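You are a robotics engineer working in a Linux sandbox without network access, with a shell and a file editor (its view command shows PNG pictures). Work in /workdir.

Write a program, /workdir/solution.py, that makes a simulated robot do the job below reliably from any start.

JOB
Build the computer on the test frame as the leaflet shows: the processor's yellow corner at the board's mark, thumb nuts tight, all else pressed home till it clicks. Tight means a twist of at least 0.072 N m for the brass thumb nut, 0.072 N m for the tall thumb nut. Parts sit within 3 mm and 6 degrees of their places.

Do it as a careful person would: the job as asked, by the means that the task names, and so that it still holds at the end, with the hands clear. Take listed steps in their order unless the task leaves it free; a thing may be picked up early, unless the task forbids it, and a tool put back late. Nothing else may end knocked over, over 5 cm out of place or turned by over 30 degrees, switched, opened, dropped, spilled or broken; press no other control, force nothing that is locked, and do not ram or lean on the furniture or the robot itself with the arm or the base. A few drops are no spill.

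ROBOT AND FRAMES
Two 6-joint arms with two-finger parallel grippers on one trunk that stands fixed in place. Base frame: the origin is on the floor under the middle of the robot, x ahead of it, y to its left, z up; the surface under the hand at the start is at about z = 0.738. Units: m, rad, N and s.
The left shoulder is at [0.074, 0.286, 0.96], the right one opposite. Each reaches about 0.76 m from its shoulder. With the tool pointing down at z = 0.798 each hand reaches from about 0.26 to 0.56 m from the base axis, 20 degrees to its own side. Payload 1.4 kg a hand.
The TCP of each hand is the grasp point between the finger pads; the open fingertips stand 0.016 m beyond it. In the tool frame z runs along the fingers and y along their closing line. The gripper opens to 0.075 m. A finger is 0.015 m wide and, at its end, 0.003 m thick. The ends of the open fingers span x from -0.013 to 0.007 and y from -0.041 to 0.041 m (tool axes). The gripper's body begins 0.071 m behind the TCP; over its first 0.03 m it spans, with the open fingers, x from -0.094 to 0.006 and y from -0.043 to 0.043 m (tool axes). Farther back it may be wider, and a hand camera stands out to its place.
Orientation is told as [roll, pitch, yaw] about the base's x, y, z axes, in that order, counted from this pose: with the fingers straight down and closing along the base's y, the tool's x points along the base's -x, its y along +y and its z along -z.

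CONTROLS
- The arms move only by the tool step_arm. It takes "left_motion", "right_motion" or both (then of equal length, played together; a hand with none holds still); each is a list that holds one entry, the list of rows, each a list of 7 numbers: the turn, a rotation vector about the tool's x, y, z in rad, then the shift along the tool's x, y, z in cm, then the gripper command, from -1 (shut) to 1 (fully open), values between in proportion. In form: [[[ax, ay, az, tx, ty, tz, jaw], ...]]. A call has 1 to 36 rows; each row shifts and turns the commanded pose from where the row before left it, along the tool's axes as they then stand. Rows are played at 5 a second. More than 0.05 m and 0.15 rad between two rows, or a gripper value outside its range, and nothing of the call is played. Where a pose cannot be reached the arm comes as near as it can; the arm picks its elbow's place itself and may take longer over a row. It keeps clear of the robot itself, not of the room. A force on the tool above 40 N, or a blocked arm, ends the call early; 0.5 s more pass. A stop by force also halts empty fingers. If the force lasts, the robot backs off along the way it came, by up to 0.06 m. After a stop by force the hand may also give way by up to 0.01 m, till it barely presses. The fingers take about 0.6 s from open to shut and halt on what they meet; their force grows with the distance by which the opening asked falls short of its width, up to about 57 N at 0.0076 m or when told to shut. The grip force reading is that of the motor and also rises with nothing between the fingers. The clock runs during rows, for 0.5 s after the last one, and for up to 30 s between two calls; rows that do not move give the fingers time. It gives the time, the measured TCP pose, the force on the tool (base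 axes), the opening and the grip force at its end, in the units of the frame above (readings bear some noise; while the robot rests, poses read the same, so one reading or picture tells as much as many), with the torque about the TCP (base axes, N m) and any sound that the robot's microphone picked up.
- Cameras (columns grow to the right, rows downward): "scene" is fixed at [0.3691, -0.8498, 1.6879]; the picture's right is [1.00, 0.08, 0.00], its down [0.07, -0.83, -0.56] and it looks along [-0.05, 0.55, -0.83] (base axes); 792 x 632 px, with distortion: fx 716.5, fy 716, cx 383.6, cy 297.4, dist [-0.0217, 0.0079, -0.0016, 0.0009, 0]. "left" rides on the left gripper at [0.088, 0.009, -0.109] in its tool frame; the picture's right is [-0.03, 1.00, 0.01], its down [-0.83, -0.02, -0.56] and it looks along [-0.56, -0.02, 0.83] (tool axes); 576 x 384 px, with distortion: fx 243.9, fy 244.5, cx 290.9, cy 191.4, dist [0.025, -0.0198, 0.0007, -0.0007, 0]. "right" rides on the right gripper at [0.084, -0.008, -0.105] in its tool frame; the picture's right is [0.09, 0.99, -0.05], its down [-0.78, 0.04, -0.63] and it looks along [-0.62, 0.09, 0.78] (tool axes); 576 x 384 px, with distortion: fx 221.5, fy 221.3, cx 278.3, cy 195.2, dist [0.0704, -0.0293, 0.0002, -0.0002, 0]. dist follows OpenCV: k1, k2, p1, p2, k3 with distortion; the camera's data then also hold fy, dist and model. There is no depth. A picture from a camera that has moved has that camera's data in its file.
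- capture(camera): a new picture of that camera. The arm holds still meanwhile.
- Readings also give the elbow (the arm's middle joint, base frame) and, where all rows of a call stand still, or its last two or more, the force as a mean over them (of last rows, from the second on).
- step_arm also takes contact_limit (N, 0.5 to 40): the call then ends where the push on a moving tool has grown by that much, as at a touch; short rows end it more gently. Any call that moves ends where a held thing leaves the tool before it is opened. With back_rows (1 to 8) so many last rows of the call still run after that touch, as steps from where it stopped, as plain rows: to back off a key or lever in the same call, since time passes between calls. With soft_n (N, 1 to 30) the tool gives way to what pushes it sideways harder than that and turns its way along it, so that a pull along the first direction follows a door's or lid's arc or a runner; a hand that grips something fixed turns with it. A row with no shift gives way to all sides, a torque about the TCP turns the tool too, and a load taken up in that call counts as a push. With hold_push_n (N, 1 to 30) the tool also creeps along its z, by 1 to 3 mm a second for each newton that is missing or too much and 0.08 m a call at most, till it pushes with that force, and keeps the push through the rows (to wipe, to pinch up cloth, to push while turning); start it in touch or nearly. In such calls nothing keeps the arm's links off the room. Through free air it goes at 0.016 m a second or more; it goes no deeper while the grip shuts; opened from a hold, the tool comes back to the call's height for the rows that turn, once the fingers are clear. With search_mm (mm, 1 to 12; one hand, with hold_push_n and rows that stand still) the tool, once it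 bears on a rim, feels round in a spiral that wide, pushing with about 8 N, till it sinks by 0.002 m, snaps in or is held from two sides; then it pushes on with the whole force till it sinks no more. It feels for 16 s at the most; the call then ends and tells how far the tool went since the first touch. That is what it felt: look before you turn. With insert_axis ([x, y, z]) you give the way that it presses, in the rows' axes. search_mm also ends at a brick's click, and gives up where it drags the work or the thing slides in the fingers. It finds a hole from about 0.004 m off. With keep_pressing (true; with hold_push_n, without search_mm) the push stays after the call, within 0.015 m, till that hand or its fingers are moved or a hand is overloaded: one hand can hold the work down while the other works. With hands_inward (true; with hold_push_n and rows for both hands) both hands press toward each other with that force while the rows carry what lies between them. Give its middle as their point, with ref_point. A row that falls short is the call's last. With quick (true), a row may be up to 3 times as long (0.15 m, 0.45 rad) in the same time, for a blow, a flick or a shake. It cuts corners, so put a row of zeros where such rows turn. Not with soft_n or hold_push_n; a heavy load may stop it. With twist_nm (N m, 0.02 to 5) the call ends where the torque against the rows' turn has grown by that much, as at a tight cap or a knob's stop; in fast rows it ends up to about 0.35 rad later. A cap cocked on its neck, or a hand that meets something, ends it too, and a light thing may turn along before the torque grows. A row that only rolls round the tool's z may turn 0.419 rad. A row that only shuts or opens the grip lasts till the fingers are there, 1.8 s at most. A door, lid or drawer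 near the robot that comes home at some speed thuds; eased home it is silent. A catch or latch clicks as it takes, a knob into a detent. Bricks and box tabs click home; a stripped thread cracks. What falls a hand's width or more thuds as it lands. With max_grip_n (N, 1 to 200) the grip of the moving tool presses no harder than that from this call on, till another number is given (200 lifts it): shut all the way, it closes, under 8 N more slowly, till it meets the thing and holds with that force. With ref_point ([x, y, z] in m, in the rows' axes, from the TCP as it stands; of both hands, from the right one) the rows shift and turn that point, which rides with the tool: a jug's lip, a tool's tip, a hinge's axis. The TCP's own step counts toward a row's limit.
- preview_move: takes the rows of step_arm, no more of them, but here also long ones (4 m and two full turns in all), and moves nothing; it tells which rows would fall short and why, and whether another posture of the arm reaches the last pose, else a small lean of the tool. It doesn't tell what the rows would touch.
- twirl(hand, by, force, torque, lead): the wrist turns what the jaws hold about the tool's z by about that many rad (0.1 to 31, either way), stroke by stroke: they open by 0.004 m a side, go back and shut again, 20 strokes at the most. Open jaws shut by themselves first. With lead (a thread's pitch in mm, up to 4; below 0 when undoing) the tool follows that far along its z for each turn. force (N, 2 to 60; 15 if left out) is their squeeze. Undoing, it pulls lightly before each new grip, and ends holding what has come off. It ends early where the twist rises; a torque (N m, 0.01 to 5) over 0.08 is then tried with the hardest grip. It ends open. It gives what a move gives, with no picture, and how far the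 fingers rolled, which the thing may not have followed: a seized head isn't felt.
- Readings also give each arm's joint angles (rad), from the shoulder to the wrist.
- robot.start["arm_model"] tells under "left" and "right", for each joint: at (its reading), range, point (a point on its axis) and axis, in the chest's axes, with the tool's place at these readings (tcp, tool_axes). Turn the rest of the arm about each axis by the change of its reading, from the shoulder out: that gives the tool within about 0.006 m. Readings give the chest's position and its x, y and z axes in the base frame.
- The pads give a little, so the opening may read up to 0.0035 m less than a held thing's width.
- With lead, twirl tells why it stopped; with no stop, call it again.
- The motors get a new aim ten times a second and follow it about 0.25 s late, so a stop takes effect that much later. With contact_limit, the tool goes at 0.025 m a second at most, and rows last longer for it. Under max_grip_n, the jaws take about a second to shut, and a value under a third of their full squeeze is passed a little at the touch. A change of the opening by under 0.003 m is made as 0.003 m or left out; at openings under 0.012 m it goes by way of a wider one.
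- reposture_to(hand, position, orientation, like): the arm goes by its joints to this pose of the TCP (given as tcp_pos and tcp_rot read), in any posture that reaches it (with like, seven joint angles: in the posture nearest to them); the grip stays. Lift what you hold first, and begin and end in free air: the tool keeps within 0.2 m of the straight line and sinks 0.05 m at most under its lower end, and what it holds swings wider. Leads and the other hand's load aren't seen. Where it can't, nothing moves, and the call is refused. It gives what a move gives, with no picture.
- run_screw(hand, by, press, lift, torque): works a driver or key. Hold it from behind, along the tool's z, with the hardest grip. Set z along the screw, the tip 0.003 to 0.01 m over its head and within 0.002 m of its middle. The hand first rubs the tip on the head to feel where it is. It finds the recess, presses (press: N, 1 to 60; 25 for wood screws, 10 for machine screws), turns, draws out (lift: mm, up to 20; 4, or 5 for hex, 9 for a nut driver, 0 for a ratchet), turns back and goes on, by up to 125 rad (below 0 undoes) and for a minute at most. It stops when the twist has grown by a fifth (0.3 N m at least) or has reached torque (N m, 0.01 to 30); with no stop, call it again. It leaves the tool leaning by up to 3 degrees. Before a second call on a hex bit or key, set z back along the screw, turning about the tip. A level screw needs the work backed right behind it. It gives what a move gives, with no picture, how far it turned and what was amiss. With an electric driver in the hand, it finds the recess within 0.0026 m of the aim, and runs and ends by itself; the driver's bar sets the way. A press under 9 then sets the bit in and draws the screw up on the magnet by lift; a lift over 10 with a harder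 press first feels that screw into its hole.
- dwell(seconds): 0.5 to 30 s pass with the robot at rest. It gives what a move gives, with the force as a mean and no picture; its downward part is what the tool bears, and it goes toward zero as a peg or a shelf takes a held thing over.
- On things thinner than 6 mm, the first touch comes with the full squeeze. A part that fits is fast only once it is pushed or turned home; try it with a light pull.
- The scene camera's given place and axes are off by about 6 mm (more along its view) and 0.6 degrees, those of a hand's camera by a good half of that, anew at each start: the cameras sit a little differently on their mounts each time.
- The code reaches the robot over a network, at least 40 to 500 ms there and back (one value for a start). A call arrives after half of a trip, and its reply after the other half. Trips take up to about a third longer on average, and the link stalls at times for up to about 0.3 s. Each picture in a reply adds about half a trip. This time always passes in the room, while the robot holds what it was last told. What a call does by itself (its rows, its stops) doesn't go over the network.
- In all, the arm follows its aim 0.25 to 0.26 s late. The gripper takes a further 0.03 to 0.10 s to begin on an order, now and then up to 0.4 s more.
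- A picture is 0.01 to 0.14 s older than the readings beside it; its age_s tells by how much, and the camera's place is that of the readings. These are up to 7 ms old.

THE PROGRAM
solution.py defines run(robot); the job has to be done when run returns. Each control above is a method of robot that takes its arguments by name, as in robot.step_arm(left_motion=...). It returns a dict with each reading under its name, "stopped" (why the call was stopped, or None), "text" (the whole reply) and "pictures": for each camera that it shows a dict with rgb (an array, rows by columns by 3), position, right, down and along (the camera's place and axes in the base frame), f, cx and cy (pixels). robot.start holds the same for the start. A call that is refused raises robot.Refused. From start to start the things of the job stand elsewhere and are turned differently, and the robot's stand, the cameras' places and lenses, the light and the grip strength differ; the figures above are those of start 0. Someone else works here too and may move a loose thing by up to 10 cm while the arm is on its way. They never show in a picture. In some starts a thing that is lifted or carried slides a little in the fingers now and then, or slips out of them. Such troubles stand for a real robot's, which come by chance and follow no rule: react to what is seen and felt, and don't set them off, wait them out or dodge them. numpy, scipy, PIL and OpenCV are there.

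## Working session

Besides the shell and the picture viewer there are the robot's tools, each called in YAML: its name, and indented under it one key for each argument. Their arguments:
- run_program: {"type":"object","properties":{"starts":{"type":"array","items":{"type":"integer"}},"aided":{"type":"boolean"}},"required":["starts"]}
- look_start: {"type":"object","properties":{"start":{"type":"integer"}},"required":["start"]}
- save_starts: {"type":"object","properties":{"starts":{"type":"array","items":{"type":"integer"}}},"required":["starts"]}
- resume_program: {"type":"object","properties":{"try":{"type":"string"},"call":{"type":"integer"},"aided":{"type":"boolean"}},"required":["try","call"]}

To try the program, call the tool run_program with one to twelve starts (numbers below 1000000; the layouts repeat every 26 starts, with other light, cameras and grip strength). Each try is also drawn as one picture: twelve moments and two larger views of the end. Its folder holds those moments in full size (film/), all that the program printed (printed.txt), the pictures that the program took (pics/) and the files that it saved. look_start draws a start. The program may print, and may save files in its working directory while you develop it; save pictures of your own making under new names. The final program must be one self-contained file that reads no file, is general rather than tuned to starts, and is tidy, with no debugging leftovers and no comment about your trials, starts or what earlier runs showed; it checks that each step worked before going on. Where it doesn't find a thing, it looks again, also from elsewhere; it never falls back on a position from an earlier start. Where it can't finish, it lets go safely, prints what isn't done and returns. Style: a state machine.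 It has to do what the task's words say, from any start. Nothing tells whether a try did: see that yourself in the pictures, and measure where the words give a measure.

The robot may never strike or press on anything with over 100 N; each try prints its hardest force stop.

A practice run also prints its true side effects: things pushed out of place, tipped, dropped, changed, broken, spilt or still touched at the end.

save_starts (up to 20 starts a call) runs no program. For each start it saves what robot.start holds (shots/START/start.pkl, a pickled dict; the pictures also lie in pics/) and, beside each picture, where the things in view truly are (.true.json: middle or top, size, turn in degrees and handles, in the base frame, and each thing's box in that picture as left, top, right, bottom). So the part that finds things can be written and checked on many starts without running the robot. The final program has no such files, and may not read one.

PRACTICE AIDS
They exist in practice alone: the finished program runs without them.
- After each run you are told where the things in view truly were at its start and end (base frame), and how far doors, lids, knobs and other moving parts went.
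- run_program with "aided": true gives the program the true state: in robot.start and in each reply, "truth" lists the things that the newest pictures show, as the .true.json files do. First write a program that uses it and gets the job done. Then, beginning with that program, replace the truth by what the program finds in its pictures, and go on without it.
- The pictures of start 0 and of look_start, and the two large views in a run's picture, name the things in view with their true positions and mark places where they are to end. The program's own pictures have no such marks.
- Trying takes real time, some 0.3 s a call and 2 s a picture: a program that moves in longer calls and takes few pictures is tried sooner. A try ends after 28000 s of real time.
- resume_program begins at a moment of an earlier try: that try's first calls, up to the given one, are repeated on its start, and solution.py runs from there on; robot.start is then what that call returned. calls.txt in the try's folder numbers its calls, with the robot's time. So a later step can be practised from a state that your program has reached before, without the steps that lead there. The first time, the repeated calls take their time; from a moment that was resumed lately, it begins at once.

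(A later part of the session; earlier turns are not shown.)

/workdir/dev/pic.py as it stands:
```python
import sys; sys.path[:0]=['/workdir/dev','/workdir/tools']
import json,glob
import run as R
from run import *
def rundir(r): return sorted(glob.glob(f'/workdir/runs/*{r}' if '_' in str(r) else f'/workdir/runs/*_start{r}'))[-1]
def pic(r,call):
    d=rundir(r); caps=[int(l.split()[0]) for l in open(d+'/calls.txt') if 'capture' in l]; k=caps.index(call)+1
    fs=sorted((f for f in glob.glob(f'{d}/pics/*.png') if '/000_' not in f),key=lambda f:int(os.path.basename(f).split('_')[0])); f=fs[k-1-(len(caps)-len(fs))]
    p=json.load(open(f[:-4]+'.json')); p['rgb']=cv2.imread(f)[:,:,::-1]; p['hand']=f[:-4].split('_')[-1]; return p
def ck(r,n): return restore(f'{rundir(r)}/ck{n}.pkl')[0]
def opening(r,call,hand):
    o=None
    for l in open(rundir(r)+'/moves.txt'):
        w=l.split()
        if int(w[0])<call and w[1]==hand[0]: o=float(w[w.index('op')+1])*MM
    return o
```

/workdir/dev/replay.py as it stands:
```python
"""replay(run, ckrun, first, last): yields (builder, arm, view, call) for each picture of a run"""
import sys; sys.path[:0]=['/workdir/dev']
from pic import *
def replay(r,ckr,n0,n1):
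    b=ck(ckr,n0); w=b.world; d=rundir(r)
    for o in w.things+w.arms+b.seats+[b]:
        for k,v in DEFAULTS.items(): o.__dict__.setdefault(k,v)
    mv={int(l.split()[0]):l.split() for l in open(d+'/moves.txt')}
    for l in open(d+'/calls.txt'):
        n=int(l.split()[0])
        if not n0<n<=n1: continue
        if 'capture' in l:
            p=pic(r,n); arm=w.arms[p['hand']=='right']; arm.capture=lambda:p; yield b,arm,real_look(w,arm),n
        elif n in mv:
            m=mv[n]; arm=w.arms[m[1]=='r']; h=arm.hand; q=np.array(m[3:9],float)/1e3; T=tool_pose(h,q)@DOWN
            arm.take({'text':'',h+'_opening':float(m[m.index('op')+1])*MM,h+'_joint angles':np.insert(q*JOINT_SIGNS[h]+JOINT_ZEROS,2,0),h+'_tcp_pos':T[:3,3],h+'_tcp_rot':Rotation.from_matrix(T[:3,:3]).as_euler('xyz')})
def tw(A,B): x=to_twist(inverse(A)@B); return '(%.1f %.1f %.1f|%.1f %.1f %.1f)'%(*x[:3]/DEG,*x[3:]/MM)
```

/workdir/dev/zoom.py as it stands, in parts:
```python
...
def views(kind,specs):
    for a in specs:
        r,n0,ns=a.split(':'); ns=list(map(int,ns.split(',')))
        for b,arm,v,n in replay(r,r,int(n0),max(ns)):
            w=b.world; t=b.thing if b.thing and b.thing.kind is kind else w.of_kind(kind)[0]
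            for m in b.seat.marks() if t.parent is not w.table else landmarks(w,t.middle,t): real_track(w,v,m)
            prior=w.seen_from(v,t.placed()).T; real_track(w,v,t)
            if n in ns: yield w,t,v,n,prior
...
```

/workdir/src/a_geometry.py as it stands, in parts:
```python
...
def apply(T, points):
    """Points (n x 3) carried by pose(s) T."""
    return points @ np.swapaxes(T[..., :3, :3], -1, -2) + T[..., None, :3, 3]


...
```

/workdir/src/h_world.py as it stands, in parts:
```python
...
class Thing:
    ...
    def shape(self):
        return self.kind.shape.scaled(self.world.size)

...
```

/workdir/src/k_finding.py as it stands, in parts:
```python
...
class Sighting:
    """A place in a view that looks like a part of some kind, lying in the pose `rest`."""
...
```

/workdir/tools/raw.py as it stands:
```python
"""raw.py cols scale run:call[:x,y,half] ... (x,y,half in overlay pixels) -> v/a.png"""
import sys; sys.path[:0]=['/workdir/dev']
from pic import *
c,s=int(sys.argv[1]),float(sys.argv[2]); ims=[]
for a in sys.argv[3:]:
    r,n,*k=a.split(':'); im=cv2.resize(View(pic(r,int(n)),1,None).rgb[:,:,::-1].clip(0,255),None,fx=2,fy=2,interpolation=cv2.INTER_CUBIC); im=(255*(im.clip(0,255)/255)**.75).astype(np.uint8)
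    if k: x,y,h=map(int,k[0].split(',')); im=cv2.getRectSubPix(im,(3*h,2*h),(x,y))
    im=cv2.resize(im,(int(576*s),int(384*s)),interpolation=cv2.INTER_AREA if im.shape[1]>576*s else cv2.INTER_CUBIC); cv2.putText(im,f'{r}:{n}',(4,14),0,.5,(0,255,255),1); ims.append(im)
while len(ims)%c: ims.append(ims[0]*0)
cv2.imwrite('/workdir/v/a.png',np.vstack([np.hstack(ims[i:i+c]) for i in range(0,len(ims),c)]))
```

```bash
cd /workdir && cat src/d_vision.py
```

```text
# ---------------------------------------------------------------------------------------------
# Pictures, and fitting a shape's edges to them
# ---------------------------------------------------------------------------------------------

def colour_features(rgb):
    r, g, b = np.moveaxis(np.log(np.maximum(rgb, 0) + np.float32(8)), -1, 0)
    return np.stack([np.log(np.maximum(rgb, 0).mean(-1) + np.float32(8)), r - g, b - g], -1)


class View:
    """An undistorted picture. Poses handed to its methods are in the camera's axes.

    tint is the camera's colour cast; wood is the table's colour as seen so far, if it has been."""

    def __init__(self, picture, tint, wood):
        self.focal = np.array([picture["f"], picture["fy"]])
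        self.centre = np.array([picture["cx"], picture["cy"]])
        self.size = np.array(picture["rgb"].shape[1::-1])
        lens = np.array([[self.focal[0], 0, self.centre[0]], [0, self.focal[1], self.centre[1]], [0, 0, 1]])
        u, v = cv2.initUndistortRectifyMap(lens, np.array(picture["dist"]), None, lens,
                                           tuple(map(int, self.size)), cv2.CV_32FC1)
        self.rgb = cv2.remap(np.float32(picture["rgb"] / tint), u, v, cv2.INTER_CUBIC, borderMode=cv2.BORDER_REPLICATE)
        self.valid = np.pad(((u > 3) & (v > 4) & (u < self.size[0] - 4) & (v < self.size[1] - 4))[3:-3, 3:-3], 3)
        self.features = colour_features(cv2.GaussianBlur(self.rgb, (0, 0), 0.6))
        some = self.features[10:260:3, ::3].reshape(-1, 3)
        if wood is None:
            warmth = some[:, 1] - some[:, 2]
            wood = np.median(some[warmth > 0.6 * np.percentile(warmth, 90)], 0)
        wooden = some[(abs(some - wood)[:, 1:] < (0.07, 0.09)).all(1)]
        self.wood = np.median(wooden, 0) if len(wooden) > 1500 else wood
        self.palette = np.array(list(PALETTE.values()), np.float32)
        self.palette[:, 0] += self.wood[0]
        self.palette[0, :3] = self.wood

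    def project(self, points):
        return points[..., :2] / np.maximum(points[..., 2:], 1e-3) * self.focal + self.centre

    def rays(self, pixels):
        flat = (pixels - self.centre) / self.focal
        return np.concatenate([flat, np.ones_like(flat[..., :1])], -1)

    def cells(self, pixels):
        """Row and column indices of pixels, kept within the picture."""
        whole = np.clip(pixels + 0.5, 0, self.size - 1).astype(int)
        return whole[..., 1], whole[..., 0]

    def sample(self, pixels):
        return cv2.remap(self.rgb, pixels.astype(np.float32), None, cv2.INTER_LINEAR,
                         borderMode=cv2.BORDER_REPLICATE)

    def odds(self, features, material):
        """Likelihood of colours under a material, against a colour that may be anything."""
        entry = self.palette[material]
        distance = sum(np.square((features[..., k] - entry[..., k]) / entry[..., k + 3]) for k in range(3))
        return 0.12 / entry[..., 3:].prod(-1) / np.square(np.square(1 + distance / 5))

    def likeness(self, features, material):
        return np.log(self.odds(features, material))

    def wooden(self, features):
        return (abs(features - self.wood + (0.1, 0, 0.02)) < (0.6, 0.08, 0.09)).all(-1)

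    def uncovered(self, bodies):
        """Mask of the pixels at which none of these (shape, pose) bodies shows."""
        mask = np.uint8(self.valid)
        for shape, T in bodies:
            for block in shape.blocks:
                corners = apply(T, np.array(list(itertools.product(*block.T))))
                if corners[:, 2].max() > 0.01:
                    corners[:, 2] = np.maximum(corners[:, 2], 0.01)
                    cv2.fillConvexPoly(mask, cv2.convexHull(np.int32(self.project(corners).round())), 0)
        return mask

    def cast(self, bodies, pixels):
        """For each pixel: which of the (shape, pose) bodies shows there (-1: none), its face and material."""
        rays = self.rays(pixels.reshape(-1, 2))
        nearest, body = np.zeros(len(rays)), np.full(len(rays), -1)
        face, material = np.zeros(len(rays), int), np.zeros(len(rays), int)
        directions = unit(rays)
        for number, (shape, T) in enumerate(bodies):
            middle = T[:3, :3] @ shape.middle + T[:3, 3]
            near = np.flatnonzero(middle @ middle - np.square(directions @ middle) < shape.radius ** 2)
            if len(near):
                nearness, met = shape.cast(inverse(T)[:3, 3], rays[near] @ T[:3, :3])
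                nearer = nearness > nearest[near]
                k = near[nearer]
                nearest[k], body[k], face[k] = nearness[nearer], number, met[nearer]
                material[k] = shape.material[met[nearer]]
        return tuple(a.reshape(pixels.shape[:-1]) for a in (body, face, material))


class Outline:
    """Points on the edges of a shape that show in a view, each with the picture's edges near it."""

    def __init__(self, view, shape, T, others, reach, limit=450):
        self.view = view
        self.spread_points(shape, T, limit)
        if len(self.points):
            self.keep_clear_points(shape, T, others)
        if len(self.points):
            self.find_edges(reach)

    def select(self, keep):
        for name in ("points", "pixels", "normals", "edge", "along"):
            setattr(self, name, getattr(self, name)[keep])

    def spread_points(self, shape, T, limit):
        view = self.view
        front = (shape.normals @ inverse(T)[:3, 3] > shape.offsets)[shape.sides]
        edges = np.flatnonzero((front.any(1) & shape.sharp) | (front[:, 0] != front[:, 1]))
        ends = apply(T, shape.ends[edges])
        ahead = ends[:, :, 2].min(1) > 0.01
        edges, ends = edges[ahead], ends[ahead]
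        spans = np.diff(view.project(ends), axis=1)[:, 0]
        lengths = np.minimum(norm(spans), 500)
        total = np.cumsum(lengths)
        self.spacing = max(1.5, lengths.sum() / (2 * limit))
        stations = np.arange(self.spacing / 2, lengths.sum(), self.spacing)
        k = np.minimum(np.searchsorted(total, stations), len(edges) - 1)
        share = 1 - (total[k] - stations) / lengths[k]
        self.along = share * ends[k, 0, 2] / (share * ends[k, 0, 2] + (1 - share) * ends[k, 1, 2])
        self.edge = edges[k]
        a, b = shape.ends[self.edge, 0], shape.ends[self.edge, 1]
        self.points = a + (b - a) * self.along[:, None]
        self.pixels = view.project(apply(T, self.points))
        self.normals = unit(spans[k]) @ np.array([[0, 1.0], [-1.0, 0]])
        self.select(view.valid[view.cells(self.pixels)])

    def keep_clear_points(self, shape, T, others):
        """Drop points that are hidden, lie on a seam or the fan's ragged blades, or have another edge right beside them."""
        probes = self.pixels[:, None] + np.array([-1.9, -0.15, 0.15, 1.9])[:, None] * self.normals[:, None]
        body, face, material = self.view.cast([(shape, T), *others], probes)
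        face = np.where(body == 0, face, 0)
        own = (body == 0) & (shape.owner[face] == shape.owner[shape.sides[self.edge, :1]])
        alike = material[:, 1] == material[:, 2]
        flush = (body[:, 1] == body[:, 2]) & ((shape.normals[face[:, 1]] * shape.normals[face[:, 2]]).sum(1) > 0.8)
        clean = (material[:, 0] == material[:, 1]) & (material[:, 2] == material[:, 3])
        broad = (face[:, 0] == face[:, 1]) & (face[:, 2] == face[:, 3])
        keep = (own[:, 1] | own[:, 2]) & clean & ~(alike & (flush | ~broad)) & (material[:, 1:3] != MATERIAL["blades"]).all(1)
        self.select(keep)
        self.materials = material[keep, 1:3]
        self.outward = own[keep, 1].astype(float) - own[keep, 2]
        self.trust = np.where(alike[keep] | (self.materials == MATERIAL["mirror"]).any(1), 0.25, 1.0)

    def find_edges(self, reach):
        """The few likeliest edges across each point: their offsets (px) and how well they suit."""
        view = self.view
        offsets = np.arange(-int(reach) - 3, int(reach) + 4)
        line = self.pixels[:, None] + offsets[:, None] * self.normals[:, None]
        beside = (self.normals @ np.array([[0, 1.0], [-1.0, 0]]))[:, None]
        rgb = (view.sample(line - beside) + view.sample(line) + view.sample(line + beside)) / 3
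        slope = norm(rgb[:, 2:] - rgb[:, :-2])
        before, here, after = slope[:, :-2], slope[:, 1:-1], slope[:, 2:]
        features = colour_features(rgb)
        one, other = (view.likeness(features, self.materials[:, k, None]) for k in (0, 1))
        leaning = np.clip(one - other, -3, 3)
        suits = 1 / (1 + np.exp(leaning[:, 4:] - leaning[:, :-4]))
        for side in (one[:, :-4], other[:, 4:]):
            suits *= 0.3 + 0.7 / (1 + np.exp(-side - 1))
        contrast = here / (rgb[:, 2:-2].mean(-1) + 25)
        merit = suits * contrast ** 2 / (contrast ** 2 + 0.15 ** 2) * ((here >= before) & (here > after))
        place = offsets[2:-2] + np.clip(0.5 * (after - before) / np.maximum(2 * here - before - after, 1e-6), -1, 1)
        best = np.argsort(-merit, axis=1)[:, :4]
        self.offsets, self.merit = np.take_along_axis(place, best, 1), np.take_along_axis(merit, best, 1)

    def pull(self, T, blur):
        """How far the picture's edges lie from the points at pose T (px), and how sure each is."""
        moved = ((self.view.project(apply(T, self.points)) - self.pixels) * self.normals).sum(1)
        misses = self.offsets - moved[:, None]
        votes = self.merit * np.exp(-0.5 * np.square(misses / blur))
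        total = votes.sum(1)
        return (votes * misses).sum(1) / (total + 1e-9), total / (total + 0.15)

    def motion(self, T):
        """Pixels that each point moves across its edge for a twist of the shape in its own axes."""
        seen = apply(T, self.points)
        across = self.normals * self.view.focal / seen[:, 2:]
        direction = np.c_[across, -(across * seen[:, :2]).sum(1) / seen[:, 2]] @ T[:3, :3]
        return np.c_[np.cross(self.points, direction), direction]

    def weights(self, sure):
        """Points on one edge err together, so a long edge counts for little more than a short one."""
        company = np.minimum(np.bincount(self.edge, sure)[self.edge], 50 / self.spacing)
        return sure * self.trust / (0.3 ** 2 + company * 0.2 ** 2)

    def equations(self, T, blur):
        """Normal equations for a twist of the pose. The outline as a whole may look a little fat or thin."""
        miss, sure = self.pull(T, blur)
        rows = np.c_[self.motion(T), self.outward]
        weighted = rows.T * self.weights(sure) / max(1.0, blur)
        H, g = weighted @ rows, weighted @ miss
        link = H[:6, 6] / (H[6, 6] + 1 / 0.2 ** 2)
        return H[:6, :6] - np.outer(link, H[6, :6]), g[:6] - link * g[6]

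    def agreement(self, T):
        """Share of the outline that the picture bears out."""
        return float(self.pull(T, 0.8)[1] @ self.trust / (self.trust.sum() + 2))


class Fit:
    """Pose of a shape in a view, refined from a guess with a given spread (covariance of its twist)."""

    def __init__(self, view, shape, guess, spread, others=(), reaches=(8, 4, 2)):
        self.pose, self.information, self.quality, self.length = guess, np.zeros((6, 6)), 0.0, 0.0
        self.gradient, self.radius = np.zeros(6), shape.radius
        prior = np.linalg.inv(spread)
        for reach in reaches:
            self.outline = Outline(view, shape, self.pose, others, reach, 450 if reach < 4 else 250)
            if len(self.outline.points) < 6:
                return
            for blur in np.geomspace(0.6 * reach, max(0.2 * reach, 0.6), 5):
                H, g = self.outline.equations(self.pose, blur)
                step = np.linalg.solve(H + prior, g - prior @ to_twist(inverse(guess) @ self.pose))
                self.pose = self.pose @ from_twist(step)
        self.information, self.gradient = H, g - H @ step
        self.quality = self.outline.agreement(self.pose)
        self.length = self.outline.trust.sum() * self.outline.spacing

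    def resize(self, shape):
        """A larger shape looks the same from as much farther away."""
        self.pose, self.radius = pose(self.pose[:3, :3], self.pose[:3, 3] * shape.radius / self.radius), shape.radius


def search(view, shape, guess, doubt, others):
    """The best of as many fits, from scattered guesses, as the doubt about the pose calls for."""
    middle = adjoint(shift(-shape.middle)) @ doubt @ adjoint(shift(-shape.middle)).T
    astray = np.sqrt(np.trace(middle[3:, 3:]) + np.trace(middle[:3, :3]) * shape.radius ** 2 / 3)
    pixels = astray * view.focal[0] / max(norm(apply(guess, shape.middle[None])[0]), 0.05)
    reaches = [reach for reach in (20, 10) if reach < 2.5 * pixels] + [5, 3, 2]
    scatter = np.random.default_rng(0).normal(size=(int(min(pixels, 16)), 6)) @ np.linalg.cholesky(doubt).T
    best = Fit(view, shape, guess, doubt, others, reaches)
    for twist in scatter[2:]:
        if best.quality > 0.6 or not best.length:
            break
        fit = Fit(view, shape, guess @ from_twist(0.8 * twist), doubt, others, reaches)
        best = max(best, fit, key=lambda f: f.quality)
    return best


# ---------------------------------------------------------------------------------------------
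# Spotting a part anywhere on the table by the pattern of its colours
# ---------------------------------------------------------------------------------------------

CELLS, SPAN = 20, 1.25
ELEVATIONS = np.array([24, 31, 40, 50, 62, 78]) * DEG


def square_grid(count):
    line = ((np.arange(count) + 0.5) * 2 / count - 1) * SPAN
    return np.stack(np.meshgrid(line, line), -1).reshape(-1, 2)


def telling_materials(shape):
    return np.setdiff1d(shape.material, [MATERIAL["mirror"]])


def memberships(view, features, materials):
    """For each colour, how likely it is each of these materials rather than the table or something else."""
    odds = [view.odds(features, material) for material in materials]
    total = sum(odds) + view.odds(features, 0) + 1
    return np.stack([one / total for one in odds], -1)


def contrast_weights(labels, counted):
    """Weights that score 1 where each material shows just at its labels, among the cells that are counted."""
    labels = labels * counted[:, None]
    centred = (labels - labels.sum(0) / max(counted.sum(), 1)) * counted[:, None]
    shares = np.sqrt(labels.sum(0))
    return centred / np.maximum((centred * labels).sum(0), 1) * shares / max(shares.sum(), 1)


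@functools.cache
def stencils(kind, rest, elevation, radii):
    """Ways round in which a part may rest ahead of a camera, and the weights that pick each out.

    radii is its distance, in radii of the part."""
    shape, materials = kind.shape, telling_materials(kind.shape)
    ways = yaws(36)[:max(36 // len(kind.turns), 1) if abs(kind.rests[rest][2, 2]) > 0.9 else 36] @ kind.rests[rest]
    sine, cosine = np.sin(elevation), np.cos(elevation)
    axes = np.array([[0, -1, 0], [-sine, 0, -cosine], [cosine, 0, -sine]])
    rays = np.c_[square_grid(2 * CELLS), np.full(4 * CELLS ** 2, radii)] @ axes
    weights = []
    for way in ways[:, :3, :3]:
        nearness, face = shape.cast(shape.middle - radii * shape.radius * axes[2] @ way, rays @ way)
        shown = np.where(nearness > 0, shape.material[face], 0)[:, None] == np.r_[materials, MATERIAL["mirror"]]
        labels = shown.reshape(CELLS, 2, CELLS, 2, -1).mean((1, 3))
        counted = (cv2.dilate(labels.sum(-1), np.ones((5, 5))) > 0.3) & (labels[..., -1] < 0.5)
        weights.append(contrast_weights(labels[..., :-1].reshape(CELLS ** 2, -1), counted.ravel()).ravel())
    return ways, np.array(weights, np.float32)


def likely_poses(view, camera, kind, size, rests, level, open_pixels, ground):
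    """Poses in which a part may be resting at a level, the likeliest first, for a camera at a pose.

    The part has to show at open pixels, with some pixels of ground about it."""
    shape = kind.shape.scaled(size)
    shares = memberships(view, view.features, telling_materials(shape)) * open_pixels[..., None]
    wood = (np.float32(ground) - np.float32(0.25)) * open_pixels
    height = camera[2, 3] - level - np.ptp(shape.corners @ kind.rests[rests[0]][2, :3]) / 2
    found, cover = [], shares.sum(-1)
    for elevation in ELEVATIONS if height > 0.03 else ():
        radii = max(height / np.sin(elevation) / shape.radius, 1.5)
        cell = view.focal[0] * 2 * SPAN / CELLS / radii
        if cell < 0.5:
            continue
        soft = cv2.GaussianBlur(shares, (0, 0), 0.4 * cell).reshape(shares.shape)
        step, wide = max(int(cell), 2), int(CELLS * cell / 3) + 1
        wider = int(CELLS * cell * (0.8 + 0.025 / shape.radius))
        promising = (cv2.blur(cover, (wide, wide)) > 0.2) & (cv2.blur(wood, (wider, wider)) >= 0)
        rays = unit(view.rays(np.argwhere(promising[::step, ::step])[:, ::-1] * step)) @ camera[:3, :3].T
        slopes = np.arcsin(-rays[:, 2])
        rays = rays[(ELEVATIONS[abs(slopes[:, None] - ELEVATIONS).argmin(1)] == elevation) & (slopes > 21 * DEG)]
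        for batch in np.array_split(rays, len(rays) // 1500 + 1) if len(rays) else ():
            right = unit(np.cross(batch, UP))
            axes = (np.stack([right, np.cross(batch, right), batch], 1) @ camera[:3, :3]).astype(np.float32)
            pixels = view.project(np.c_[square_grid(CELLS), np.full(CELLS ** 2, radii)].astype(np.float32) @ axes)
            patches = cv2.remap(soft, pixels.astype(np.float32), None, cv2.INTER_NEAREST).reshape(len(batch), -1)
            for rest in rests:
                ways, weights = stencils(kind, rest, elevation, 1 / max(round(1 / radii, 1), 0.1))
                scores = patches @ weights.T
                for k in np.argsort(-scores.max(1))[:60]:
                    way = turn(2, np.arctan2(batch[k, 1], batch[k, 0])) @ ways[scores[k].argmax()]
                    drop = camera[2, 3] - level + ((shape.corners - shape.middle) @ way[2, :3]).min()
                    middle = camera[:3, 3] - batch[k] * drop / batch[k, 2]
                    found.append((scores[k].max(), middle, way, rest))
    chosen = {rest: [] for rest in rests}
    for score, middle, way, rest in sorted(found, key=lambda entry: -entry[0]):
        if score > 0.2 and all(norm((middle - other) @ way[:3, :3] / (shape.high - shape.low + 0.02)) > 0.4 for other in chosen[rest]):
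            chosen[rest].append(middle)
            yield shift(middle) @ way @ shift(-shape.middle)


def pixels_around(view, shape, T):
    """A square of pixels that covers a shape and its surroundings."""
    corners = np.clip(view.project(apply(T, shape.corners)), 0, view.size)
    middle, half = (corners.max(0) + corners.min(0)) / 2, np.ptp(corners, axis=0) / 2 + 1
    return (middle + square_grid(48) * half).reshape(48, 48, 2)


def colour_match(view, shape, T, others):
    """How clearly (0 to 1) the colours of a shape stand out at a pose."""
    pixels, materials = pixels_around(view, shape, T), telling_materials(shape)
    body, _, material = view.cast([(shape, T), *others], pixels)
    counted = cv2.dilate(np.uint8(body == 0), np.ones((9, 9))) * view.valid[view.cells(pixels)] * (material != MATERIAL["mirror"])
    labels = (material[..., None] == materials) & (body == 0)[..., None]
    weights = contrast_weights(labels.reshape(48 * 48, -1), counted.ravel())
    return float(weights.ravel() @ memberships(view, view.features[view.cells(pixels)], materials).ravel())


def lookalike_evidence(view, shape, poses, others):
    """Log likelihoods of poses with much the same outline, from the pixels at which they differ."""
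    pixels = pixels_around(view, shape, poses[0])
    materials = np.array([view.cast([(shape, T), *others], pixels)[2] for T in poses])
    differing = (materials != materials[0]).any(0) & view.valid[view.cells(pixels)]
    likeness = np.clip(view.likeness(view.features[view.cells(pixels[differing])], materials[:, differing]), -2, 2)
    return likeness.sum(1) * min(np.prod(pixels[1, 1] - pixels[0, 0]), 1)
```

```bash
cd /workdir && cat > /tmp/a.py <<'E'
import sys; sys.path[:0]=['/workdir/dev']
from replay import *
r='061_start369'; views=[]
for b,arm,v,n in replay(r,r,658,666):
    w=b.world; t=b.thing; views.append(v)
    s=Sighting(w,v,t.kind,t.hint,8); print(n,'q%.2f len%.0f col%.2f score%.2f'%(s.fit.quality,s.fit.length,s.colour,s.score), (apply(t.hint,t.shape.corners)[:,2].min()-w.level))
E
python3 /tmp/a.py; python3 tools/raw.py 2 0.8 061_start369:660:570,240,160 061_start369:662:570,240,160 061_start369:664:570,240,160 061_start369:666:570,240,160
```

```text
660 q0.62 len215 col0.09 score0.06 0.026838009508546423
662 q0.51 len214 col0.19 score0.10 0.026838009508546423
664 q0.58 len171 col0.21 score0.12 0.026838009508546423
666 q0.52 len178 col0.12 score0.07 0.026838009508546423
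```

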